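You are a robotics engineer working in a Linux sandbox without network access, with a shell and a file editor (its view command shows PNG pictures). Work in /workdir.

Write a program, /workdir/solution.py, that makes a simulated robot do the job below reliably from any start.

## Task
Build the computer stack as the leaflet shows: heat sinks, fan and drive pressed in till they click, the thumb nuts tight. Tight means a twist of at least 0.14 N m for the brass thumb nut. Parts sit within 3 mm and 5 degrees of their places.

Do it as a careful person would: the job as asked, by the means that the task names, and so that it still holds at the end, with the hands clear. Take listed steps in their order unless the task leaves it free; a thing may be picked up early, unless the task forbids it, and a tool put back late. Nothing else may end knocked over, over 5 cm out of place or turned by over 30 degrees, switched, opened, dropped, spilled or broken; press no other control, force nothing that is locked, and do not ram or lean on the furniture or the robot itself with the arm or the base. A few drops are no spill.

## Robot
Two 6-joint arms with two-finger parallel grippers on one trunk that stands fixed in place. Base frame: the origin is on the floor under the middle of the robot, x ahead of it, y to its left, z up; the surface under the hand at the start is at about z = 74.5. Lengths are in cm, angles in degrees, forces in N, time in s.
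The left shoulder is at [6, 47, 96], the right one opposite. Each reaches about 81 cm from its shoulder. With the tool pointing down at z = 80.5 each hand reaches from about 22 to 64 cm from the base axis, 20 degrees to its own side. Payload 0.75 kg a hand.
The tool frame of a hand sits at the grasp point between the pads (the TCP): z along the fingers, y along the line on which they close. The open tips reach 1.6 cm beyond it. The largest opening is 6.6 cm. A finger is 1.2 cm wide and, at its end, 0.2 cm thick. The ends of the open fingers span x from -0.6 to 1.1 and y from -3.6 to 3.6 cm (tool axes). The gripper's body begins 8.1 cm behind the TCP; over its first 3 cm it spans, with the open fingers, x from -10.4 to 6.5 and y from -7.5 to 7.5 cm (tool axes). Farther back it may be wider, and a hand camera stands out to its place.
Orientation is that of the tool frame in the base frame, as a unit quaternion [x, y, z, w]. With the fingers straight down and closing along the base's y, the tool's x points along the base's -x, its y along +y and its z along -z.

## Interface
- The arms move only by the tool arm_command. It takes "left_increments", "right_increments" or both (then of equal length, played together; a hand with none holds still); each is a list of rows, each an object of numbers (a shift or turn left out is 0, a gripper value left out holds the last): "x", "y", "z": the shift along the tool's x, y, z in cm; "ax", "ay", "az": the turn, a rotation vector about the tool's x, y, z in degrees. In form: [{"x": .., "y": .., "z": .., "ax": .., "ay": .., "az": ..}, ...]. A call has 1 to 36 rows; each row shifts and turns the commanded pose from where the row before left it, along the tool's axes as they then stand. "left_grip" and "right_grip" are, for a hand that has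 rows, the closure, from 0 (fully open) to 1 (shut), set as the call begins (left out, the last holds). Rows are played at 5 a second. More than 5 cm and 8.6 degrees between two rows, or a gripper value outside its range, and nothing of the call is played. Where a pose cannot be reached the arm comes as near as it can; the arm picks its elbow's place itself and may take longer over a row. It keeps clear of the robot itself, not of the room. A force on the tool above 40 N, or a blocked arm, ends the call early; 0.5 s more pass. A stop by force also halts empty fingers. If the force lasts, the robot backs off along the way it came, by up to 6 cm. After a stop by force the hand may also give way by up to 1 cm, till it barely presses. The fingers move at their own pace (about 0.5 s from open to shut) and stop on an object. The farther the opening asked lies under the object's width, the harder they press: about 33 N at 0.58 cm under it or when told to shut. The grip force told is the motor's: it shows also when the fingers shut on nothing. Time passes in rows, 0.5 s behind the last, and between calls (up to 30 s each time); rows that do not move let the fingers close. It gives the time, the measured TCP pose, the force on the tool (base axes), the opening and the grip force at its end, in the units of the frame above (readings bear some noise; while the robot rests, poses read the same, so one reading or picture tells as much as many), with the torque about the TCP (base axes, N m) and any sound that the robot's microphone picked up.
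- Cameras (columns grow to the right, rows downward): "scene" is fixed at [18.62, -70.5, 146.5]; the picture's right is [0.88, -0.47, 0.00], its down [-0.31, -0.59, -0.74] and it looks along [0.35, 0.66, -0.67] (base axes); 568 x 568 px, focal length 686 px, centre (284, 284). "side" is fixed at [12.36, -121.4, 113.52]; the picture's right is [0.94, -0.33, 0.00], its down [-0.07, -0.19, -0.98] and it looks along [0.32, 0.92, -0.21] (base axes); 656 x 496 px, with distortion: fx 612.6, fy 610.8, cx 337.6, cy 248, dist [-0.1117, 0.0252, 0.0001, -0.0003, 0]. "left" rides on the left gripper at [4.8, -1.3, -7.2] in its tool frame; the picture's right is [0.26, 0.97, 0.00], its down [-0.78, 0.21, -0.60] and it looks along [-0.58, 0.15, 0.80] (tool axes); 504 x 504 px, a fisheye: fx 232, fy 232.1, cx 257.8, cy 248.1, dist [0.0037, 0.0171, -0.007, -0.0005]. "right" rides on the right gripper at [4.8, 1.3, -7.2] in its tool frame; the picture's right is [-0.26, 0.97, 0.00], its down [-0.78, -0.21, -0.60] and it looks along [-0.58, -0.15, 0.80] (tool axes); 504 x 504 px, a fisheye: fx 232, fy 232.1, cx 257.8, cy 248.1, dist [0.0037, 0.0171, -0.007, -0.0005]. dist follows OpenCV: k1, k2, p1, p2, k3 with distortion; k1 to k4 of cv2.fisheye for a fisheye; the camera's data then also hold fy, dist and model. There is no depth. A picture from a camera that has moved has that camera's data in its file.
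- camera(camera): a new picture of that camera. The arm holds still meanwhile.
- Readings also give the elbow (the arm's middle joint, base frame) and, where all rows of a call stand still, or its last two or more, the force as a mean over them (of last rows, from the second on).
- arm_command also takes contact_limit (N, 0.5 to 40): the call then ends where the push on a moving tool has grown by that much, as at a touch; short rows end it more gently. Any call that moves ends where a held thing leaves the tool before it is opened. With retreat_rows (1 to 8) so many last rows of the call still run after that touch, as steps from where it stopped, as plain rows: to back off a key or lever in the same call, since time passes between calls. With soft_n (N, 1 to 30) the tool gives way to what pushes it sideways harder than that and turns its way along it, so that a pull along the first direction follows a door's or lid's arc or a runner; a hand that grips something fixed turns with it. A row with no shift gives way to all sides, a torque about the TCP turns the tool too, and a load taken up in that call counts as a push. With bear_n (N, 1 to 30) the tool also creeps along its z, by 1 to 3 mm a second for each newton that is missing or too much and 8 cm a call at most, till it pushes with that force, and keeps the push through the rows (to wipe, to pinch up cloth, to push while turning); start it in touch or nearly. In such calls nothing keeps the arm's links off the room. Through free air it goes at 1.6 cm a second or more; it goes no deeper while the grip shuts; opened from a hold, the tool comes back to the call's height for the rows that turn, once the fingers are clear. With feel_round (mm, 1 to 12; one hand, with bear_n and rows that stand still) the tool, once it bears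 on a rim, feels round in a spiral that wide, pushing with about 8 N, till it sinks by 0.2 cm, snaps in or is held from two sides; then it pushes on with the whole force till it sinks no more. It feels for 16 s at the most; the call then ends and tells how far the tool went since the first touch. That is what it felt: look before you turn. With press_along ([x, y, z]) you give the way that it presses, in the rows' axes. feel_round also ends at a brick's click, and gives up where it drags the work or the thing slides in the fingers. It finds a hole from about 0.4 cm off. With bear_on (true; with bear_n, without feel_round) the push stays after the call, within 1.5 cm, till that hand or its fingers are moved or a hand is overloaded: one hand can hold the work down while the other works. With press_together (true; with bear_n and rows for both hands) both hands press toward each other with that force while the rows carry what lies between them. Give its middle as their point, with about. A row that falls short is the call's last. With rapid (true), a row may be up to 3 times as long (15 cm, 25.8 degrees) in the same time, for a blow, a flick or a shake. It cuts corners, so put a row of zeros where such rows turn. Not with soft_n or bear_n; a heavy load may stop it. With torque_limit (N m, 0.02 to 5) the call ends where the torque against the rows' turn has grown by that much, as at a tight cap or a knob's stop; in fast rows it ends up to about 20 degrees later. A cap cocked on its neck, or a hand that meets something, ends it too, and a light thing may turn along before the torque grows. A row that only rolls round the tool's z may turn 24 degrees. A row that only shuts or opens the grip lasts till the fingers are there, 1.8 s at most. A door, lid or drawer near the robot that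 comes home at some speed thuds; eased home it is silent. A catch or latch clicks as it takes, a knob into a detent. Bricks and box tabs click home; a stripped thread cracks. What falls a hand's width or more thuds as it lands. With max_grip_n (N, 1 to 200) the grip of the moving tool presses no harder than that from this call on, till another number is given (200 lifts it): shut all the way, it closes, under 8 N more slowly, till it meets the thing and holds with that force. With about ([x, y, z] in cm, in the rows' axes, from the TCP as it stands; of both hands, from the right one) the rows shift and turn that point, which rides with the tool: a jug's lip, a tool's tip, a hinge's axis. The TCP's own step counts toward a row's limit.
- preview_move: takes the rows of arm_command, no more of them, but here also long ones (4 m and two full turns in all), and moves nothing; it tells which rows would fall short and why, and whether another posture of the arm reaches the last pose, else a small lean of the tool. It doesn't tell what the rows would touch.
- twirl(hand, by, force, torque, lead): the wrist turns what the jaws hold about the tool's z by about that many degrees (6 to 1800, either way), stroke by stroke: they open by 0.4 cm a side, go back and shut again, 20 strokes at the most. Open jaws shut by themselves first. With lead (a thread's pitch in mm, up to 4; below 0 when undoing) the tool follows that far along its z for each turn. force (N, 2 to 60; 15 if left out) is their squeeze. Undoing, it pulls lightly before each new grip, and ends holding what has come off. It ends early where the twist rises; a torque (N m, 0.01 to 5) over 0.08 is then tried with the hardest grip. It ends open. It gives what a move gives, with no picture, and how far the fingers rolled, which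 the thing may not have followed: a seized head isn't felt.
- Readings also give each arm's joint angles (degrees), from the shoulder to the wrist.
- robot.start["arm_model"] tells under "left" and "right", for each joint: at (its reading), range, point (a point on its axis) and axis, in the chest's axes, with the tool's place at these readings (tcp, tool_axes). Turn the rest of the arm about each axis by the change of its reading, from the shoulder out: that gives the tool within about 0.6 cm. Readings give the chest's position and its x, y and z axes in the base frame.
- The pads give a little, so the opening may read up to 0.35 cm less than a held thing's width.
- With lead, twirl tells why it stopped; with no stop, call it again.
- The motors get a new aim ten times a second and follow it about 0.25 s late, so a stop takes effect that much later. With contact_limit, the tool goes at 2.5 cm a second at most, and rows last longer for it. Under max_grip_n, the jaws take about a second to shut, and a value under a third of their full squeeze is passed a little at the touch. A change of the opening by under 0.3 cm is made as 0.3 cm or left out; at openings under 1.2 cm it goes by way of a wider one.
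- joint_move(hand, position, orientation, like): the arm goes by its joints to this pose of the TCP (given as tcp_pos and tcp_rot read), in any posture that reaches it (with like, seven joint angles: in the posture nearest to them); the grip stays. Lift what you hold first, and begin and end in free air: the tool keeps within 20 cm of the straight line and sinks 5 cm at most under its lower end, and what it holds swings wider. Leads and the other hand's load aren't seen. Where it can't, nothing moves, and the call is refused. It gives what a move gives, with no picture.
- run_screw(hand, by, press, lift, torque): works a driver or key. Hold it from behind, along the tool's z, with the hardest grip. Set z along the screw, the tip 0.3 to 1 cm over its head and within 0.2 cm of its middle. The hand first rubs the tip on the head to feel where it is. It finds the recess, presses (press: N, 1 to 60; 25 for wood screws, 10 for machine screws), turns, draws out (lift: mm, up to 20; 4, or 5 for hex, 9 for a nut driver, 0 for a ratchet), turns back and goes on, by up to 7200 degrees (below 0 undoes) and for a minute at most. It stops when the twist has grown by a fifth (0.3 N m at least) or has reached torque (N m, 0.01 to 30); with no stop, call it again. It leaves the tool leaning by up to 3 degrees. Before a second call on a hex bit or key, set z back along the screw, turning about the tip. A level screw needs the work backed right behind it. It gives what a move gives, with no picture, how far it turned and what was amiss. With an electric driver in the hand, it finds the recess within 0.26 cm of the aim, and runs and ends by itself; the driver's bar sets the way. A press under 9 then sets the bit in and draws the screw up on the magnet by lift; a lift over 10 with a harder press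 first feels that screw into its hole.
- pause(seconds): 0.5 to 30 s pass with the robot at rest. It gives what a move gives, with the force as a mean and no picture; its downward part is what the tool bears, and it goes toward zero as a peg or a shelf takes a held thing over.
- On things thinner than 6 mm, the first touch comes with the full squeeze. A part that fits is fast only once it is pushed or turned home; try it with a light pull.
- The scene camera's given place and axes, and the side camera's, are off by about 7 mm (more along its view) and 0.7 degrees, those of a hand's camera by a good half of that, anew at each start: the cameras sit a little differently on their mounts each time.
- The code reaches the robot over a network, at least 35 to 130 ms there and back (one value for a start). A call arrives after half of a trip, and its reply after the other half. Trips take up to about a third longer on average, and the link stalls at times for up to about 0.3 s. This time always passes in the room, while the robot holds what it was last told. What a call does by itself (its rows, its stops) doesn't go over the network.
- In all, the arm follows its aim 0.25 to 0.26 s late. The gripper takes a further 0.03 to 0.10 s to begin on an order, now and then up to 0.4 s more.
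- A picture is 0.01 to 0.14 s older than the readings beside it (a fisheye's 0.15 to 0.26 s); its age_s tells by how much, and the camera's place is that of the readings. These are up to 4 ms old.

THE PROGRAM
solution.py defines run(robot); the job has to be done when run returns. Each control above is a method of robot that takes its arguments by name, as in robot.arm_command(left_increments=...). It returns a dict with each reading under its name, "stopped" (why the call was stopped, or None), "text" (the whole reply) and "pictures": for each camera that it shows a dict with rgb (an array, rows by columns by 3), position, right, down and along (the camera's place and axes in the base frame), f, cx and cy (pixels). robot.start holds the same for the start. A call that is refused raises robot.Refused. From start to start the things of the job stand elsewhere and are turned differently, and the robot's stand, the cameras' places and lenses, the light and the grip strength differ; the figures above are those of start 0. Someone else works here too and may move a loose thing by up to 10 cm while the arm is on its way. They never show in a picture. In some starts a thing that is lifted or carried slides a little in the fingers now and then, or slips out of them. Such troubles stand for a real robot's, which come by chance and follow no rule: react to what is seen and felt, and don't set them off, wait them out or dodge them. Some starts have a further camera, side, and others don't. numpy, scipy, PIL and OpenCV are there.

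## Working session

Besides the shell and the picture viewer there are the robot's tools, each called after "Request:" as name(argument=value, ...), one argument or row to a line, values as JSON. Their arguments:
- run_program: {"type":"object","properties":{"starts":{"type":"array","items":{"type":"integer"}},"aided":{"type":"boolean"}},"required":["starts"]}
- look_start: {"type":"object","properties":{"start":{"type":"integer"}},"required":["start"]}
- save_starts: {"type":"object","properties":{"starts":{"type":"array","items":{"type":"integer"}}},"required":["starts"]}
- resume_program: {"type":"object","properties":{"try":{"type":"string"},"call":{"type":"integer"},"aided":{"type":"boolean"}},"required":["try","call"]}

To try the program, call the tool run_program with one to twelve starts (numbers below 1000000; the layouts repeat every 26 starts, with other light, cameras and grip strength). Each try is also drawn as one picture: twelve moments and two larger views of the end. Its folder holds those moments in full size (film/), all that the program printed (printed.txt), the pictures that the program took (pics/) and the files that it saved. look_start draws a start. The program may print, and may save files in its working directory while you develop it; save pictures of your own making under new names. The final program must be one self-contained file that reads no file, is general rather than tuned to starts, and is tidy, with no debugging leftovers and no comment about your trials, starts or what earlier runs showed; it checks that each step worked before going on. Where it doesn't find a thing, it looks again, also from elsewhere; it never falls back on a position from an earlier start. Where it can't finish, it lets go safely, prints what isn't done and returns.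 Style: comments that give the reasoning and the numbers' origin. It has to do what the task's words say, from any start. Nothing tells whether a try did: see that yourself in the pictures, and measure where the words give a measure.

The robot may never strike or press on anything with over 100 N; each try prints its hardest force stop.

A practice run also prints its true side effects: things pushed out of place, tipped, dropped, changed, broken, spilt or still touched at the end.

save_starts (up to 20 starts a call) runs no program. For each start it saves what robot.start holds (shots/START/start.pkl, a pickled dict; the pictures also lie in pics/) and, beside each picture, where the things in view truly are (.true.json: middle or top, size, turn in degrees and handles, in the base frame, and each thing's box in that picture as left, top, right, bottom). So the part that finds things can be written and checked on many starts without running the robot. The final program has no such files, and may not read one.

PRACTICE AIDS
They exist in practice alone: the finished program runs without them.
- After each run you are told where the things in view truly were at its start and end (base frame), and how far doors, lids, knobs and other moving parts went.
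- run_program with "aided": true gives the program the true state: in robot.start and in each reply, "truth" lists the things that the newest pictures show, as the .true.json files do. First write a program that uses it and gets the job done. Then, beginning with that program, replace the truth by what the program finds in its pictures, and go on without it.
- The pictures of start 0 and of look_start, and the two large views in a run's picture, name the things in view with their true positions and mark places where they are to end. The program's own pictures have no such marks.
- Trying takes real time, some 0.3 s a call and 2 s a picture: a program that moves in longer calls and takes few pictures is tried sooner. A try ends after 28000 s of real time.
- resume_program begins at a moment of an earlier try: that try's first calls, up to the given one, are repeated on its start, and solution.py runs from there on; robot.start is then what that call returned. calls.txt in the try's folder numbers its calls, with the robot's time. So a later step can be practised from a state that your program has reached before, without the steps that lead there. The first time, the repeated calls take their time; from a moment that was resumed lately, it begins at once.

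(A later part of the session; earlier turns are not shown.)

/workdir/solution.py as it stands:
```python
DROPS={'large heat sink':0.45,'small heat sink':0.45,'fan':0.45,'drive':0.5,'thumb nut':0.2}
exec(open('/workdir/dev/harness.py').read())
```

```bash
cd /workdir && cat src/f_finder.py src/d_arm.py
```

```text
# ---------------------------------------------------------------------------
# Finding things that are not on the map yet
# ---------------------------------------------------------------------------

RACK = 1.2   # the height on which the long boards wait


def disc(radius):
    size = 2 * max(round(radius), 1) + 1
    return cv2.getStructuringElement(cv2.MORPH_ELLIPSE, (size, size))


def grown(mask, radius):
    return cv2.dilate(mask.astype(np.uint8), disc(radius)) > 0


def closed(mask, radius):
    return cv2.morphologyEx(mask.astype(np.uint8), cv2.MORPH_CLOSE, disc(radius)) > 0


def opened(mask, radius):
    return cv2.morphologyEx(mask.astype(np.uint8), cv2.MORPH_OPEN, disc(radius)) > 0


def fill_hull(image, pixels, value=1):
    hull = cv2.convexHull(np.clip(pixels, -5000, 5000).astype(np.float32))
    cv2.fillConvexPoly(image, np.rint(hull * 16).astype(np.int32), value, shift=4)
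    return image


class Overhead:
    """A view redrawn as a camera in its place would see it looking straight down.

    Columns run along the base's x and rows along its y. The pixels are sorted
    into classes by their colour relative to the grey table's.
    """

    HALF, FOCAL = 300, 210.0   # to 55 degrees from the vertical, about as fine as the fisheye

    def __init__(self, view, floor=None):
        self.view, self.camera = view, view.camera
        self.eye = self.camera[:3, 3]
        self.scale = self.FOCAL / (self.eye[2] - TABLE)
        grid = np.indices((2 * self.HALF,) * 2, np.float32)[::-1].transpose(1, 2, 0)
        rays = np.dstack([grid - self.HALF, np.full(grid.shape[:2], -self.FOCAL, np.float32)])
        source = view.picture.project(rays @ self.camera[:3, :3].astype(np.float32))
        self.free = view.picture.is_free(source)
        ground = self.places(grid, 0)
        rgb = view.picture.colours(source).clip(1, 255)
        if view.arm.tint is None:
            # The middle of the table's near side, where the first picture is taken.
            middle = np.abs(ground[..., :2] - (36, 5)).max(-1) < 12
            view.arm.tint = np.median(rgb[self.free & middle], 0)
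        hue, saturation, value = cv2.split(cv2.cvtColor(rgb / view.arm.tint, cv2.COLOR_RGB2HSV))
        self.hue = wrap(hue)
        self.grey = self.free & (saturation < 0.13)
        # The white leaflet, which stands beyond x = 56, mustn't set the measure of brightness.
        table = self.grey & (ground[..., 0] < 56)
        self.value = value = value / np.median(value[table | ~table.any()])
        # Shadows are wide and soft, so darkness is judged against a median over 14 cm.
        coarse = (np.where(self.free, value, 1)[::5, ::5].clip(0, 1.1) * 200).astype(np.uint8)
        around = cv2.resize(cv2.medianBlur(coarse, min(2 * int(1.4 * self.scale) + 1, 61)),
                            value.shape) / 200
        coloured = self.free & (saturation > 0.27) & (saturation * value > 0.12)
        self.classes = {name: coloured & (self.hue > low) & (self.hue <= high)
                        for name, low, high in (("warm", 12, 72), ("red", -18, 12),
                                                ("blue", -170, -125), ("purple", -110, -35))}
        self.classes["dark"] = self.free & (value < 0.62 * around) & ~coloured
        if floor:
            # It is also dark beyond the table's edge.
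            self.classes["dark"] &= at_cells(floor.top, ground)
        self.slope = np.dstack([cv2.Sobel(np.log(value + 0.15), -1, *order, scale=1 / 8)
                                for order in ((1, 0), (0, 1))]) * opened(self.free, 2)[..., None]
        self.steepness = np.linalg.norm(self.slope, axis=-1)
        self.classes["striped"] = self._striped() & ~coloured
        self.bare = self._bare()

    def pixels(self, points):
        below = np.maximum(self.eye[2] - points[..., 2:], 1)
        return self.HALF + self.FOCAL * (points[..., :2] - self.eye[:2]) / below

    def places(self, pixels, height):
        """Where the pixels' rays meet a level above the table."""
        flat = (pixels - self.HALF) / self.FOCAL * (self.eye[2] - TABLE - height) + self.eye[:2]
        return np.concatenate([flat, np.full_like(flat[..., :1], TABLE + height)], -1)

    def _striped(self):
        """Fields of parallel lines, such as the panel's slots."""
        x, y = (self.slope / (self.steepness[..., None] + 0.02)).transpose(2, 0, 1)
        xx, xy, yy = (cv2.GaussianBlur(product, (0, 0), 0.35 * self.scale)
                      for product in (x * x, x * y, y * y))
        aligned = np.hypot(xx - yy, 2 * xy)
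        return opened((aligned > 0.6 * (xx + yy)) & (aligned > 0.2), 1.1 * self.scale)

    def _bare(self):
        """Large even areas of the table's colour.

        The white peg plate is too bright for it, or in a shadow, brighter than the table beside it.
        """
        even = self.grey & (cv2.blur(self.steepness, (3, 3)) < 0.035)
        _, labels, stats, _ = cv2.connectedComponentsWithStats(opened(even, 1).astype(np.uint8))
        sizes, bare = stats[1:, cv2.CC_STAT_AREA], np.zeros_like(even)
        square = np.ones((int(3 * self.scale),) * 2, np.uint8)
        for label in 1 + np.argsort(-sizes)[:np.count_nonzero(sizes > 40 * self.scale ** 2)]:
            area = labels == label
            inner, outer = (mask & (cv2.dilate(other.astype(np.uint8), square) > 0)
                            for mask, other in ((area, bare), (bare, area)))
            stands_out = inner.any() and outer.any() and (
                np.median(self.value[inner]) > 1.14 * np.median(self.value[outer]))
            if 0.5 < np.median(self.value[area]) < 1.2 and not stands_out:
                bare |= area
        return bare

    def silhouette(self, model, where):
        image = np.zeros(self.free.shape, np.uint8)
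        for corners in model.corners():
            fill_hull(image, self.pixels(apply(where, corners)))
        return image > 0

    def blobs(self, kind, hidden, upset):
        """The patches of a kind's class, closed over the gaps that fins and sockets leave."""
        gap = 0.6 if kind in (MAIN, ADDON) else 0.25
        # The drive's underside is black.
        mask = self.classes[kind.colour] | self.classes["dark"] & (upset and kind is DRIVE)
        mask = opened(closed(mask & ~hidden, gap * self.scale), 1)
        count, labels, stats, _ = cv2.connectedComponentsWithStats(mask.astype(np.uint8))
        return [Blob(self, labels == label) for label in range(1, count)
                if stats[label, cv2.CC_STAT_AREA] > 0.8 * self.scale ** 2]


class Blob:
    """A patch of one class in an overhead view."""

    def __init__(self, overhead, mask):
        self.overhead, self.mask = overhead, mask
        self.pixels = cv2.findNonZero(mask.astype(np.uint8))[:, 0].astype(np.float32)
        self.hue = np.median(overhead.hue[mask])
        self.hull = cv2.convexHull(self.pixels)[:, 0]
        self.area = cv2.contourArea(self.hull) / overhead.scale ** 2

    def rectangle(self, height):
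        """The middle, heading, length and width of the rectangle round it on a level."""
        flat = self.overhead.places(self.hull, height)[:, :2].astype(np.float32)
        middle, sides, angle = cv2.minAreaRect(flat)
        return (np.r_[middle, TABLE + height], angle + 90 * (sides[1] > sides[0]),
                max(sides), min(sides))

    def overlap(self, model, where, visible):
        """Shared over joint area of its hull and a model's visible silhouette."""
        shape = self.overhead.silhouette(model, where)
        own = fill_hull(np.zeros(shape.shape, np.uint8), self.hull) > 0
        if np.count_nonzero(shape & visible) < 0.7 * np.count_nonzero(shape):
            return 0.0
        return np.count_nonzero(shape & own & visible) / np.count_nonzero((shape | own) & visible)


def frame_guesses(blob):
    """The orange stripe is 13.2 x 0.7 cm; the plate lies to either side of it."""
    middle, yaw, long, wide = blob.rectangle(PLATE_TOP)
    if not (8 < long < 16 and wide < 3):
        return []
    # Brass studs may widen the blob, but most of its pixels are the stripe's.
    along = pose(about_z(yaw), middle)
    across = apply(inverse(along), blob.overhead.places(blob.pixels, PLATE_TOP))[:, 1]
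    return [along @ pose(about_z(flip), (0, np.median(across), 0)) @ shift(0, 3.645, -PLATE_TOP)
            for flip in (0, 180)]


def leanings(tilt):
    """The rotations by an angle about eight level axes."""
    return [turn(about_z(way) @ (tilt * DEG, 0, 0)) for way in range(0, 360, 45 if tilt else 360)]


def board_guesses(kind, blob, tilt):
    """The purple board shows whole, the panel by its field of slots (7.3 x 3.3 cm)."""
    middle, yaw, long, wide = blob.rectangle(max(RACK, 5.5 * np.sin(tilt * DEG)))
    longs, wides = ((9, 15), (4.5, 8)) if kind is ADDON else ((5, 14), (2.2, 7.5))
    if not (longs[0] < long < longs[1] and wides[0] < wide < wides[1]):
        return []
    return [pose(about_z(yaw + flip) @ leaning, middle)
            for flip in range(0, kind.period, 180) for leaning in leanings(tilt)]


def main_guesses(blob, tilt):
    """The main board may lean on something, and may form one blob with a dark neighbour."""
    level = max(0.6, 3.3 * np.sin(tilt * DEG))
    middle, yaw, long, wide = blob.rectangle(level + 0.3)
    if not (6.5 < long < 16 and 3.8 < wide < 12):
        return []
    return [pose(about_z(yaw + spin) @ leaning, middle - 0.3 * UP)
            for spin in range(0, 360, 18) for leaning in leanings(tilt)]


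def part_guesses(kind, blob, visible, up=UP, tilt=0):
    """The resting poses whose silhouettes cover the blob best, if they do so well."""
    rest = swing(up, UP)
    width, depth, height = np.abs(rest) @ kind.size
    if not (0.5 * width * depth < blob.area
            < 1.3 * (width * depth + 1.5 * height * np.hypot(width, depth))):
        return []
    moments = cv2.moments(blob.hull)
    middle = blob.overhead.places(np.array([moments["m10"], moments["m01"]]) / moments["m00"],
                                  (height + width * np.sin(tilt * DEG)) / 2)
    guesses = [kind.placed(about_z(yaw) @ leaning @ rest, middle) for leaning in leanings(tilt)
               for yaw in range(0, max(kind.period, 1) if up[2] else 180, 10)]
    overlaps = np.array([blob.overlap(kind.model, guess, visible) for guess in guesses])
    return [guesses[k] for k in np.argsort(-overlaps)[:12 if tilt else 1] if overlaps[k] > 0.55]


def best_fit(overhead, model, guesses, doubt):
    """The best fit from among some guesses, or None."""
    to_camera = inverse(overhead.camera)
    fits = [Fit(overhead.view.picture, model, to_camera @ guess, in_own_axes(doubt, guess))
            for guess in guesses]
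    if len(fits) > 6:
        fits = sorted(fits, key=lambda fit: -fit.candidates(1)[0][0])[:6]
    return max((fit.search() for fit in fits), key=lambda fit: fit.merit, default=None)


def face_score(kind, fit):
    """How well the faces that show are patterned or plain as they should be, from -1 to 1."""
    # The brightness varies by under 8 percent along a plain row, and mostly by over 20 across
    # pins. The fan's label is some four times as bright as its frame, its bare hub up to 1.4.
    limit, scores = 0.55 if kind is FAN else 0.12, []
    for row, normal, patterned in probes(kind):
        points = apply(fit.pose, row)
        pixels = fit.picture.project(points)
        if unit(points[0]) @ fit.pose[:3, :3] @ normal < -0.3 and fit.picture.is_free(pixels).all():
            grey = fit.picture.colours(pixels[None])[0].mean(1)
            roughness = np.sqrt(np.mean((grey[2:] - grey[:-2]) ** 2)) / (grey.mean() + 10)
            scores.append(min(roughness / limit - 1, 1) * (1 if patterned else -1))
    return sum(scores) / (len(scores) + 2)


def other_side_up(view, thing, covers):
    """The pose on another of its sides if that suits a close view clearly better, else None."""
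    kind, to_camera = thing.kind, inverse(view.camera)
    if kind is NUT and not thing.lying and to_camera[2, 2] < -0.94:
        # Straight below the camera, its collar drowns in the glare.
        return None
    covers, results = [(model, to_camera @ where) for model, where in covers], []
    for axis, yaw in product(np.roll(AXES, -2, 0), (0, 90)[:1 + (kind is DRIVE)]):
        turned = thing.pose[:3, :3] @ swing(UP, axis) @ about_z(yaw)
        rise = (kind.height(upward(pose(turned))) - thing.height) / 2
        guess = kind.placed(turned, thing.middle + rise * UP)
        fit = Fit(view.picture, TUMBLED[kind], to_camera @ guess,
                  in_own_axes(spread([0.25, 0.25, 0.1], [1, 1, 6]), guess), covers).search()
        where = view.camera @ fit.pose
        results.append((fit.support + 0.4 * face_score(kind, fit), at_height(where, guess[2, 3])))
    NOTE("sides", kind.name, np.array([score for score, _ in results]))  #DEV
    score, where = max(results, key=lambda result: result[0])
    return where if score > results[0][0] + 0.04 else None


def recognise(kind, model, blob, visible, upset):
    """The best fit of a kind to a blob, or None. An upset part may lie on its side or aslant."""
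    if not kind.hues[0] <= blob.hue <= kind.hues[1]:
        return None
    if kind is FRAME:
        rounds, doubt = [frame_guesses(blob)], spread([1.0, 0.3, 0.5], [3, 3, 2])
    elif kind is MAIN:
        rounds, doubt = [main_guesses(blob, tilt) for tilt in (0, 15, 30)], spread(0.6, [6, 6, 4])
    elif kind in BOARDS:
        rounds = [board_guesses(kind, blob, tilt) for tilt in (0, 11, 22, 35)]
        doubt = spread([0.8, 0.4, 0.8], [4, 4, 4])
    else:
        rests = [(UP, 0), (AXES[0], 0)] + {FAN: [(UP, 24)], DRIVE: [
            (-UP, 0), (AXES[1], 0), (UP, 24)]}.get(kind, [])
        rounds = (part_guesses(kind, blob, visible, *rest) for rest in rests[:5 if upset else 1])
        doubt = spread(0.25, [2.5, 2.5, 7])
    # The likelier poses come first, and a later one has to fit clearly better.
    best = None
    for guesses in filter(None, rounds):
        fit = best_fit(blob.overhead, as_it_rests(kind, model, guesses[0]), guesses, doubt)
        if best is None or fit.support > best.support + 0.1:
            best = fit
        if best.support > 0.62:
            break
    return best
# ---------------------------------------------------------------------------
# The arms
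# ---------------------------------------------------------------------------

TABLE = 74.5
DOWN = np.diag([-1.0, 1.0, -1.0])
REAL_JOINTS = [0, 1, 3, 4, 5, 6]   # the readings list a third joint that is fixed
HAND_LENGTH = 20.0                 # from the wrist's centre to the TCP
ARM_LENGTH = 59.3                  # to the wrist's centre, with the elbow still bent by 24 degrees

# Measured on the arm: how far each joint trails its command while it moves, how far
# gravity bends it per cm of lever, and how stiff it is (N cm per radian).
TRAIL = np.array([0.12, 0.78, 0.45, 0.15, 0.23, 0.2]) * DEG
SAG = np.array([0, 0.022, 0.014, 0, 0, 0]) * DEG
STIFFNESS = np.array([117, 630, 540, 30, 100, 30]) / DEG


def tool_rotation(yaw, lean=0.0, side=0.0):
    """Fingers down and turned by yaw. lean swings their tips away from the camera's side."""
    return about_z(yaw) @ turn((0, -lean * DEG, 0)) @ turn((side * DEG, 0, 0)) @ DOWN


def at_height(where, z):
    return shift(z=z - where[2, 3]) @ where


class Trouble(Exception):
    """A step didn't work out, and may be tried again."""


class Link:
    """The connection to the robot. It keeps the newest readings and counts the snaps heard."""

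    def __init__(self, robot):
        self.robot, self.start, self.readings = robot, robot.start, robot.start
        self.snaps = 0

    def call(self, name, **arguments):
        try:
            self.readings = getattr(self.robot, name)(**arguments)
        except self.robot.Refused as refusal:
            raise Trouble(f"the robot refused: {refusal}") from refusal
        self.snaps += any(sound in self.readings.get("heard", "") for sound in ("snap", "click"))
        NOTE("call", name, self.readings)  #DEV
        return self.readings

    def shot(self, camera):
        return self.robot.camera(camera=camera)["pictures"][camera]


class Arm:
    """One arm, steered in true poses.

    The true joint angles differ from their readings by constant offsets, which
    the map estimates from the pictures, along with the camera's mount.
    """

    def __init__(self, link, hand):
        self.link, self.hand = link, hand
        model, chest = link.start["arm_model"][hand], link.start["chest position"]
        self.home = np.array(model["at"])[REAL_JOINTS] * DEG
        self.limits = np.array(model["range"])[REAL_JOINTS] * DEG
        self.points = np.array(model["point"])[REAL_JOINTS] + chest
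        self.axes = unit(np.array(model["axis"])[REAL_JOINTS])
        self.home_tool = squared_up(pose(np.array(model["tool_axes"]).T,
                                         np.add(model["tcp"], chest)))
        self.shoulder = self.points[1]
        self.offsets = np.zeros(6)
        self.mount = inverse(self.read_pose()) @ Picture(link.start["pictures"][hand]).told
        self.command = self.read_pose()
        self.bias = np.zeros(6)
        self.load = None   # the thing in the fingers, with its pose in the tool's axes
        self.tint = None   # the table's colour as this arm's camera shows it

    def reading(self, name):
        return self.link.readings[f"{self.hand}_{name}"]

    def read_pose(self):
        return pose(Rotation.from_quat(self.reading("tcp_rot")).as_matrix(),
                    self.reading("tcp_pos"))

    def forward(self, joints):
        """The tool's pose at these joint angles, and its 6 x 6 Jacobian."""
        moved, axes, points = np.eye(4), [], []
        for axis, point, angle in zip(self.axes, self.points, joints - self.home):
            axes.append(moved[:3, :3] @ axis)
            points.append(moved[:3, :3] @ point + moved[:3, 3])
            rotation = turn(axis * angle)
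            moved = moved @ pose(rotation, point - rotation @ point)
        tool = moved @ self.home_tool
        return tool, np.c_[np.cross(axes, tool[:3, 3] - points), axes].T

    def solve(self, target, joints):
        """The joint angles nearest to the given ones that reach the target."""
        scale = np.repeat([1.0, HAND_LENGTH], 3)
        for _ in range(40):
            tool, jacobian = self.forward(joints)
            miss = scale * np.r_[target[:3, 3] - tool[:3, 3],
                                 turn_vector(target[:3, :3] @ tool[:3, :3].T)]
            if length(miss) < 1e-3:
                break
            jacobian = jacobian * scale[:, None]
            step = np.linalg.solve(jacobian.T @ jacobian + 0.05 * np.eye(6), jacobian.T @ miss)
            joints = joints + step * min(1, 0.35 / np.abs(step).max())
            joints[2] = max(joints[2], 8 * DEG)
        return joints

    def posture(self, target):
        """The joint angles for a target, with the elbow up and the roll within its range."""
        toward = heading(target[:3, 3] - self.shoulder)
        joints = np.array([toward * self.axes[0, 2], 45, 55, 0, 70, 0]) * DEG
        tool, jacobian = self.forward(joints)
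        aligned = swing(target[:3, 2], tool[:3, 2]) @ target[:3, :3]
        joints[5] = turn_vector(aligned @ tool[:3, :3].T) @ jacobian[3:, 5]
        joints = self.solve(target, joints)
        joints[5] = wrap(joints[5], 2 * np.pi)
        return joints

    def wrist(self, target):
        """The wrist's centre, from the shoulder, with the tool at the target."""
        return target[:3, 3] - HAND_LENGTH * target[:3, 2] - self.shoulder

    def reaches(self, target):
        return 24 < length(self.wrist(target)) < ARM_LENGTH

    def within_reach(self, target):
        """The target, drawn toward the shoulder at its own height if it is too far."""
        wrist = self.wrist(target)
        room = np.sqrt((ARM_LENGTH + 0.4) ** 2 - wrist[2] ** 2)
        return shift(*wrist[:2] * min(0, room / length(wrist[:2]) - 1)) @ target

    def strain(self, target):
        """A cost for the posture. A straight wrist would make the forearm spin."""
        joints = self.posture(target)
        margins = np.minimum(joints - self.limits[:, 0], self.limits[:, 1] - joints) / DEG
        # The shoulder needs nearly all of its range for the farthest parts.
        if margins[1] < 0.5 or margins[5] < 10 or joints[4] < 12 * DEG or abs(joints[3]) > 95 * DEG:
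            return np.inf
        return (abs(joints[3]) + 0.3 * abs(joints[5] - self.joints[5])) / 2 + (
            max(4 - margins[1], 0) + max(25 - joints[4] / DEG, 0) / 4)

    @property
    def joints(self):
        """The true joint angles. The pose's reading refines theirs, which are rounded."""
        joints = np.array(self.reading("joint angles"))[REAL_JOINTS] * DEG
        tool, jacobian = self.forward(joints)
        miss, slopes = self.read_pose()[:3, 3] - tool[:3, 3], jacobian[:3]
        fine = slopes.T @ np.linalg.solve(slopes @ slopes.T + 100 * np.eye(3), miss)
        return joints + fine + self.offsets

    @property
    def tool(self):
        return self.forward(self.joints)[0]

    @property
    def opening(self):
        return self.reading("grip_width")

    def _aim(self, joints, direction, push):
        """The pose to command so that joints moving in this direction arrive and push."""
        jacobian = self.forward(joints)[1]
        lead = TRAIL * direction + SAG * jacobian[2] + self.bias
        return self.forward(joints - self.offsets + lead + push @ jacobian[:3] / STIFFNESS)[0]

    def _rows(self, aims):
        """Rows within the robot's limits (5 cm, 8.6 degrees) that pass through the aims."""
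        rows = []
        for aim in aims:
            way = aim[:3, 3] - self.command[:3, 3]
            spin = turn_vector(self.command[:3, :3].T @ aim[:3, :3])
            count = int(max(length(way) / 4.9, length(spin) / (8.4 * DEG))) + 1
            for k in range(count):
                step = (self.command[:3, :3] @ turn(spin * k / count)).T @ way
                values = np.r_[step, spin / DEG] / count
                rows.append(dict(zip(("x", "y", "z", "ax", "ay", "az"), map(float, values))))
            self.command = aim
        return rows

    def _play(self, rows, opening=None, **settings):
        if opening is not None:
            settings[f"{self.hand}_grip"] = float(np.clip(1 - opening / FULL_OPENING, 0, 1))
        for first in range(0, len(rows), 36):
            part = {f"{self.hand}_increments": rows[first:first + 36]}
            if self.link.call("arm_command", **part, **settings)["stopped"]:
                self.guess_command()
                return False
        return True

    def path(self, joints, target, step):
        """Joint angles along a straight line, at most step cm apart and ever closer at its end."""
        place, last = self.forward(joints)[0][:3, 3], self.posture(target)
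        spin = np.abs(last - joints)[[0, 3, 5]].sum()
        count = int(1.5 * max(length(target[:3, 3] - place) / step, spin / (8 * DEG))) + 1
        for share in 1 - (1 - np.arange(1, count + 1) / count) ** 1.5:
            between = joints + share * (last - joints)
            passing = pose(self.forward(between)[0][:3, :3],
                           place + share * (target[:3, 3] - place))
            yield share, self.solve(self.within_reach(passing), between)

    def move(self, *targets, step=4.0, opening=None, push=0.0, learn=0.3):
        """Goes straight from target to target, and at the last pushes down with push N.

        Returns whether the robot played it all. What the joints miss at the end
        goes into the bias with the share learn, which must be 0 in touch.
        """
        joints, aims = self.joints, []
        for target in targets:
            first = joints
            path = list(self.path(first, self.within_reach(target), step))
            for (share, following), (before, _) in zip(path, [(0, None)] + path):
                direction = np.tanh((following - joints) / (share - before) / (0.2 * DEG))
                joints = following
                force = push * share * (target is targets[-1])
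                aims.append(self._aim(joints, direction, -UP * force))
        done = self._play(self._rows(aims) + [{"x": 0.0}], opening)
        NOTE("joints", self.hand, joints, self.joints, direction, self.forward(joints)[1][2], self.bias, push, learn, done)  #DEV
        if done and learn and length((self.forward(joints)[0] - self.tool)[:3, 3]) > 1.3:
            # Friction leaves 0.7 cm at the most, so the robot has cut the way short.
            self.guess_command()
            done = False
        if done:
            self.bias += learn * np.clip(joints - self.joints, -DEG, DEG)
        NOTE("move", self.hand, self.tool[:3, 3] - targets[-1][:3, 3], push, self.reading("force"), self.opening)  #DEV
        return done

    def grip(self, opening):
        self._play([{"x": 0.0}], opening)

    def roll(self, degrees, step, opening=None, feed=0.0, pivot=0.0, **settings):
        """Turns about the tool's axis, or about one pivot cm along its x from it.

        Without a pivot only the last joint moves. Returns whether it got there.
        """
        count = int(np.ceil(abs(degrees) / step)) or 1
        self.command = self.command @ pose(about_z(degrees), (pivot, 0, feed)) @ shift(-pivot)
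        rows = [{"az": float(degrees / count), "z": feed / count}] * count
        if pivot:
            settings["about"] = [pivot, 0.0, 0.0]
        # The fingers get 0.6 s to open first.
        return self._play([{"x": 0.0}] * 3 * (opening is not None) + rows, opening, **settings)

    def guess_command(self):
        """Takes the commanded pose for the one that would hold the arm where it is."""
        self.command = self._aim(self.joints, 0, np.zeros(3))

    def synchronise(self):
        """Makes the commanded pose known again. To be used in free air."""
        self.bias = np.zeros(6)
        self.guess_command()
        self.link.call("joint_move", hand=self.hand,
                       position=[float(value) for value in self.command[:3, 3]],
                       orientation=[float(value) for value in
                                    Rotation.from_matrix(self.command[:3, :3]).as_quat()])
```

```bash
cd /workdir && cat dev/harness.py dev/core.py dev/st.py dev/conv.py build.py && ls runs/038_start100 && head -c 1500 runs/038_start100/calls.txt
```

```text
# development harness: solution.py execs this; src is snapshotted at the start of each try
exec(open('/workdir/dev/core.py').read())
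sys.path.insert(0,'/workdir/dev'); from rec import Rec
import traceback,resource
os.makedirs('fits',exist_ok=True)
_log=open('notes.txt','w'); _S=dict(n=0,t=0,pic=-1,truth=None,job=None)
def _f(x):
    if isinstance(x,Fit): return 'sup %.2f exp %.0f sur %.0f'%(x.support,x.expected,x.surprise)
    if isinstance(x,float) or isinstance(x,np.floating): return '%.2f'%x
    if isinstance(x,list) and x and isinstance(x[0],Fit): return '(%.2f %.2f)'%(x[0].support,x[1].support)
    if isinstance(x,np.ndarray) and x.shape==(6,): return str(x[:3])+str((x[3:]/DEG).round(1))
    return str(x)
def NOTE(tag,*a):
    if tag=='call':
        r=a[1]; _S['t']=r['time']; extra=[l for l in r['text'].split('\n') if not l.startswith(('left','right','chest','time','truth'))]
        if not(extra or r['stopped']): return
        a=(a[0],r['stopped'],' | '.join(extra)[:400])
    rec=_S['rec']; n=len(rec.log)-1
    if tag=='joints':
        pickle.dump((n,)+a,_jl); _jl.flush(); return
    if tag=='audit':
        if a[1]==len(STEPS) and globals().get('AUDIT'): audit(a[0])
        return
    if tag=='step':
        _states[n]=snapshot(a[0]); pickle.dump(_states,open('states.pkl','wb')); a=a[1:]
    if tag in('load','check') or (tag=='track' and (not a[2] or (a[0]=='frame' and a[1].pose[2,3]<24))):
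        try: cv2.imwrite(f'fits/{n:04d}_{tag}_{a[0].replace(" ","")}.jpg',label(draw([a[1]],300,gain=1.3),f'{n} {tag} {a[0][:7]} {a[1].support:.2f}'))
        except Exception as e: pass
    if tag=='check': a=a+(a[1].twist,)
    line=f"{n} t{_S['t']:.0f} {tag} "+' '.join(_f(x) for x in a)
    _log.write(line+'\n'); _log.flush()
_states={}; _jl=open('joints.pkl','wb')
def audit(job):
    arm=job.builder
    def curve(n,d):
        out=[]; j0=arm.reading('joint angles')[-1]
        for k in range(n):
            arm.command=arm.command@pose(about_z(d)); arm._play([{'az':d},{'x':0.},{'x':0.}])
            out.append((j0-arm.reading('joint angles')[-1],arm.reading('wrist_torque')[2]))
            if abs(out[-1][1])>.4: break
        return ' '.join('%.1f:%.2f'%o for o in out)
    for i in range(15,19):
        frame=job.find(FRAME); nut=apply(frame.pose,STEPS[i][1])
        wound=arm.posture(pose(DOWN,nut+(0.55+TIP)*UP)); wound[5]=ROLL_RANGE*DEG; tool=arm.forward(wound)[0]
        job.travel(arm,at_height(tool,CLEAR),2.9); job.go(arm,shift(z=1.0)@tool,step=1.,learn=.6)
        nut=job.centre_on(nut,.3); NOTE('AUD free',curve(3,1.5)); arm.grip(0)
        NOTE('AUD fwd' if i%2 else 'AUD back',curve(14,1.5 if i%2 else -1.0),arm.opening)
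        job.release(arm,2.9,CLEAR-arm.tool[2,3]); job.scene.map.loosen(frame,NUDGE); arm.grip(6.6); job.check_seat(i)
def snapshot(job):
    sc=job.scene
    return pickle.dumps(dict(arms=[{k:getattr(a,k) for k in('offsets','mount','command','bias','tint')} for a in job.arms],
        things=[(t.kind.name,t.pose,t.on_table,t.misses,t.setbacks) for t in sc.map.things],cov=sc.map.covariance,floor=sc.floor.__dict__,
        built=sc.built,hints={k.name:v for k,v in job.hints.items()},active=job.active and job.active.hand,rounds=job.rounds))
def restore(rec,state=True):
    job=Job(rec); job.link.readings=rec.now
    if not state: return job
    S=pickle.load(open(f'/workdir/runs/{RESUME[0]}/states.pkl','rb')); st=pickle.loads(S[max(k for k in S if k<=RESUME[1]+1)]); sc=job.scene
    for a,d in zip(job.arms,st['arms']): a.__dict__.update(d)
    K={k.name:k for k in KINDS}
    for n,p,o,m,b in st['things']:
        t=Thing(K[n],sc.models[K[n]],p); t.misses,t.setbacks=m,b; sc.map.things.append(t)
    sc.map.covariance=st['cov']; sc.floor=Floor.__new__(Floor); sc.floor.__dict__.update(st['floor'])
    sc.set_built(st['built']); job.hints={K[k]:v for k,v in st['hints'].items()}
    job.active={a.hand:a for a in job.arms}.get(st['active']); job.rounds=st['rounds']
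    return job
# practice of the recovery: lets a carried part go at a random point of its way
import random
_rng=random.Random(); _travel,_play=Hands.travel,Arm._play
def _travel2(self,arm,target,opening=None):
    D=globals().get('DROPS'); l=arm.load
    if D and l and not getattr(l,'rolled',0):
        l.rolled=1; done=_S.setdefault('dropped',{})
        _S['drop']=_rng.random()<D.get(l.kind.name,D.get('any',0)) and done.get(l.kind,0)<(l.kind.count+1)//2
        if _S['drop']: done[l.kind]=done.get(l.kind,0)+1
    return _travel(self,arm,target,opening)
def _play2(self,rows,opening=None,**k):
    if _S.get('drop') and self.load and len(rows)>=4:
        _S['drop']=False; n=_rng.randint(1,min(len(rows)-3,20))
        _play(self,rows[:n]); NOTE('DROP',self.load.kind.name,(self.tool@self.load.pose)[:3,3],angle_between((self.tool@self.load.pose)[:3,2],UP))
        _play(self,rows[n:n+3],min(self.opening+0.35,6.6)); _play(self,[{'x':0.}],6.6); _play(self,[{'x':0.}],0)
        T=self.link.robot.camera(camera='scene').get('truth',[]); NOTE('TRUTH',[(t['centre'],t['tilt']) for t in T if NAMES.get(t['name'],t['name']).endswith(self.load.kind.name)])
        self.guess_command(); return False
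    return _play(self,rows,opening,**k)
Hands.travel,Arm._play=_travel2,_play2
_run=run
def run(robot):
    rec=_S['rec']=Rec(robot)
    if 'RESUME' in globals():
        old=pickle.load(open(f'/workdir/runs/{RESUME[0]}/log.pkl','rb'))[0][2]
        for p in old['pictures'].values(): p['rgb']=cv2.imdecode(p['rgb'],1)[...,::-1]
        rec.now=robot.start; rec.start=old; rec.log=[('start',{},old)]+[('skip',{},{})]*RESUME[1]
    t0=time.time(); c0=time.process_time()
    try: (globals().get('experiment') or _run)(rec)
    except Exception: traceback.print_exc(file=sys.stdout)
    print('calls',len(rec.log),'sim %.0f real %.0f cpu %.0f mem %d'%(_S['t'],time.time()-t0,time.process_time()-c0,resource.getrusage(0).ru_maxrss//1024))
    rec.save()
# loads the src modules into one namespace for offline work
import os
os.environ['OMP_NUM_THREADS']=os.environ['OPENBLAS_NUM_THREADS']='1'
import glob,pickle,sys,json,time
sys.path.insert(0,'/workdir')
for _f in sorted(glob.glob('/workdir/src/*.py')): exec(compile(open(_f).read(),_f,'exec'),globals())
from mont import mont
np.set_printoptions(precision=2,suppress=True,linewidth=200)
def draw(fits,sc=3,box=None,pic=None,gain=1.0):
    pic=pic or fits[0].picture
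    S=[f.sighting()[0] for f in fits]
    px=np.vstack([s.pixels for s in S]+[np.zeros((0,2))])
    if box is None:
        if len(px): box=np.r_[px.min(0)-12,px.max(0)+12]
        else: box=[0,0,504,504]
    x0,y0,x1,y1=[int(v) for v in box]
    if sc>20: sc=sc/max(x1-x0,y1-y0)
    M=np.array([[sc,0,-(x0-.5)*sc-.5],[0,sc,-(y0-.5)*sc-.5]])
    rgb=255*(pic.rgb/255)**(1/gain)
    im=cv2.warpAffine(np.ascontiguousarray(rgb[...,::-1]).astype(np.uint8),M,(int((x1-x0)*sc),int((y1-y0)*sc)),flags=cv2.INTER_CUBIC)
    for s in S:
        if len(s.pixels)<1: continue
        o,st=s.match(1.5)
        for p,a,b in zip(s.pixels@M[:,:2].T+M[:,2],o,st):
            cv2.circle(im,(int(p[0]*8),int(p[1]*8)),8,(0,220,0) if abs(a)<.7 and b>5 else (0,0,255),-1,cv2.LINE_AA,3)
    return im
def label(im,t):
    cv2.putText(im,t,(3,14),0,.45,(0,0,0),3); cv2.putText(im,t,(3,14),0,.45,(0,255,255),1); return im
def tpose(t): return pose(about_z(t['yaw']),[t['centre'][0],t['centre'][1],t['foot_top_z'][0]])
def rpose(r,h): return pose(Rotation.from_quat(r[h+'_tcp_rot']).as_matrix(),r[h+'_tcp_pos'])
MR=np.array([[.2564,.9666,0],[-.7759,.2056,-.5964],[-.5764,.1531,.8027]]).T
def mount0(h):
    R=MR if h=='left' else np.diag([1,-1,1])@MR@np.diag([-1,1,1])
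    return pose(Rotation.from_matrix(R).as_matrix(),[4.83,-1.28 if h=='left' else 1.28,-7.25])

from scipy.optimize import least_squares
class Replay:
    """stands in for the robot: gives the logged views lazily"""
    def __init__(s,run):
        s.log=pickle.load(open(f'/workdir/runs/{run}/log.pkl','rb')); s.start=s.log[0][2]
        s.start['pictures']={h:s.shot(p) for h,p in s.start['pictures'].items()}
        s.old=run.startswith('012'); s.link=Link(s); s.arms={h:Arm(s.link,h) for h in('left','right')}
        s.cams=[(n,list(e[2]['pictures'])[0]) for n,e in enumerate(s.log) if e[0]=='camera']
        for h,a in s.arms.items():
            n=[n for n,c in s.cams if c==h][:1]
            p=s.shot(s.log[n[0]][2]['pictures'][h]) if n and not run.startswith('012') else s.start['pictures'][h]
            f=Fit(Picture(p),finger_model(6.6),inverse(a.mount),spread(.45,.3)).search(); a.mount=inverse(f.pose); a.finger_support=f.support
        s.truth=list({(t['name'],tuple(t['centre'])):t for e in s.log[:33] for t in e[2].get('truth',[])}.values())
        s.high=[n for n,h in s.cams if h in s.arms and s.before(n)[h+'_tcp_pos'][2]>92]
    def shot(s,p): return dict(p,rgb=cv2.imdecode(p['rgb'],1)[...,::-1]) if p['rgb'].ndim<3 else p
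    def before(s,n):
        while s.log[n][0]=='camera': n-=1
        return s.log[n][2]
    def view(s,n):
        s.link.readings=s.before(n); (h,p),=s.log[n][2]['pictures'].items()
        v=View(s.arms[h],s.shot(p)); v.truth=s.log[n][2].get('truth'); v.opening=s.arms[h].opening; return v
    def survey(s): return [s.view(n) for n in (s.high[:6] if s.old else s.high[2:13])]
def grid(ims,cols,out='/workdir/v/a.png'):
    H=max(i.shape[0] for i in ims);W=max(i.shape[1] for i in ims)
    ims=[np.pad(i,((0,H-i.shape[0]),(0,W-i.shape[1]),(0,0))) for i in ims]
    while len(ims)%cols: ims.append(ims[0]*0)
    cv2.imwrite(out,np.vstack([np.hstack(ims[i:i+cols]) for i in range(0,len(ims),cols)]))
NAMES={'stack frame':'frame','vented top panel':'top panel','small fan':'fan','finned drive':'drive'}
def compare(things,truth):
    out=[];used=set();errs=[]
    for t in truth:
        n=NAMES.get(t['name'],t['name']); c=[x for x in things if x.kind.name==n]
        b=min(c,key=lambda x:length(x.middle-t['centre']),default=None)
        if b is None or length((b.middle-t['centre'])[:2])>2: out.append(f"MISSING {n} {t['centre']} tilt {t['tilt']}"); continue
        used.add(b); errs.append(b.middle-t['centre']); tilt=angle_between(b.pose[:3,2],UP)
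        dy=wrap(heading(b.pose[:3,0])-t['yaw'],b.kind.period) if b.kind.period else 0
        if abs(dy)>5 or abs(tilt-t['tilt'])>3 or abs(errs[-1][2])>.25: out.append(f"OFF {n} yaw {dy:.0f} tilt {tilt:.0f}/{t['tilt']} dz {errs[-1][2]:.2f}")
    out+=[f"EXTRA {x.kind.name} {x.middle.round(1)}" for x in things if x not in used and x.kind is not NUT]
    return f"nuts {sum(x.kind is NUT for x in things)} maxerr {np.abs(errs).max(0)} "+'; '.join(out)
def floor_im(sc,k=1):
    h=sc.floor.heights.copy(); im=np.dstack([(255-np.minimum(h*60,150)-h*3).astype(np.uint8)]*3); im[~sc.floor.station,0]//=2
    for t in sc.map.things:
        im[raise_heights(np.zeros_like(h),t.model,t.pose)>0]=(0,0,255) if t.kind is not NUT else (0,160,0)
    return np.ascontiguousarray(im.transpose(1,0,2)[::-1,::-1][40:,20:-40])
TRACE=[]
def NOTE(*a): TRACE.append(a)
# restores the job's state of a logged run offline: job,R=load(run,n); job.view(n)
exec(open('/workdir/dev/core.py').read())
def NOTE(tag,*a):
    if tag in SHOW: print(tag,*['sup %.2f exp %.0f sur %.0f'%(x.support,x.expected,x.surprise) if isinstance(x,Fit) else x for x in a])
SHOW=set()
def load(run,n):
    R=Replay(run); job=Job(R); R.link=job.link; R.arms={a.hand:a for a in job.arms}
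    S=pickle.load(open(f'/workdir/runs/{run}/states.pkl','rb')); st=pickle.loads(S[max(k for k in S if k<=n)]); sc=job.scene
    for a,d in zip(job.arms,st['arms']): a.__dict__.update(d)
    K={k.name:k for k in KINDS}
    for nm,p,o,m,b in st['things']:
        t=Thing(K[nm],sc.models[K[nm]],p); t.misses,t.setbacks=m,b; sc.map.things.append(t)
    sc.map.covariance=st['cov']; sc.floor=Floor.__new__(Floor); sc.floor.__dict__.update(st['floor']); sc.set_built(st['built'])
    return job,R
# turns streamed logs into log.pkl
import glob,pickle,os
def stream(f):
    out=[]
    with open(f,'rb') as h:
        while True:
            try: out.append(pickle.load(h))
            except Exception: return out
if __name__=='__main__':
  for f in glob.glob('/workdir/runs/*/log.pks'):
    pickle.dump(stream(f),open(f[:-1]+'l','wb')); os.remove(f)
# concatenates src/*.py into a self-contained program; usage: build.py [out]
import glob,sys,re
parts=[open('/workdir/src/doc.txt').read()]
for f in sorted(glob.glob('/workdir/src/*.py')):
    parts.append(''.join(l for l in open(f) if not l.rstrip().endswith('#DEV')))
text=parts[0].rstrip()+'\n\n'+'\n\n\n'.join(p.strip('\n') for p in parts[1:])+'\n'
assert 'NOTE(' not in text
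for n,l in enumerate(text.split('\n')):
    if len(l)>100: print('long line',n+1,l[:60])
compile(text,'solution.py','exec')
open(sys.argv[1] if len(sys.argv)>1 else '/workdir/solution.py','w').write(text); print(len(text.split('\n')),'lines')
calls.txt
film
film.png
fits
joints.pkl
log.pkl
notes.txt
pics
printed.txt
solution.py
states.pkl
1 1.0 s joint_move
2 5.1 s arm_command
3 5.8 s joint_move
4 9.3 s arm_command
5 12.8 s arm_command
6 12.9 s camera
7 16.6 s arm_command
8 20.7 s arm_command
9 20.8 s camera
10 21.9 s arm_command
11 22.0 s camera
12 25.7 s arm_command
13 25.8 s camera
14 27.4 s arm_command
15 27.5 s camera
16 29.1 s arm_command
17 29.2 s camera
18 32.4 s arm_command
19 32.5 s camera
20 34.4 s arm_command
21 34.4 s camera
22 38.4 s arm_command
23 41.9 s arm_command
24 41.9 s camera
25 44.2 s arm_command
26 44.3 s camera
27 46.2 s arm_command
28 46.2 s camera
29 47.9 s arm_command
30 48.0 s camera
31 50.5 s arm_command
32 50.6 s camera
33 84.6 s arm_command
34 91.0 s arm_command
35 91.1 s camera
36 109.9 s arm_command
37 110.0 s camera
38 112.0 s arm_command
39 114.0 s arm_command
40 115.0 s arm_command
41 119.9 s arm_command
42 120.9 s arm_command
43 121.9 s arm_command
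44 124.3 s arm_command
45 131.6 s arm_command
46 131.7 s camera
47 145.0 s arm_command
48 145.1 s camera
49 147.7 s arm_command
50 148.9 s arm_command
51 150.4 s arm_command
52 151.3 s arm_command
53 152.9 s arm_command
54 153.0 s camera
55 161.4 s arm_command
56 164.6 s arm_command
57 164.6 s camera
58 167.5 s arm_command
59 169.5 s arm_command
60 169.6 s camera
61 171.2 s arm_command
62 172.2 s arm_command
63 173.2 s arm_command
64 174.2 s arm_command
65 175.8 s arm_command
66 176.7 s arm_command
67 177.7 s arm_command
68 179.9 s arm_command
69 180.9 s arm_command
70 181.0 s camera
71 183.5 s arm_command
72 183.5 s camera
73 1
```

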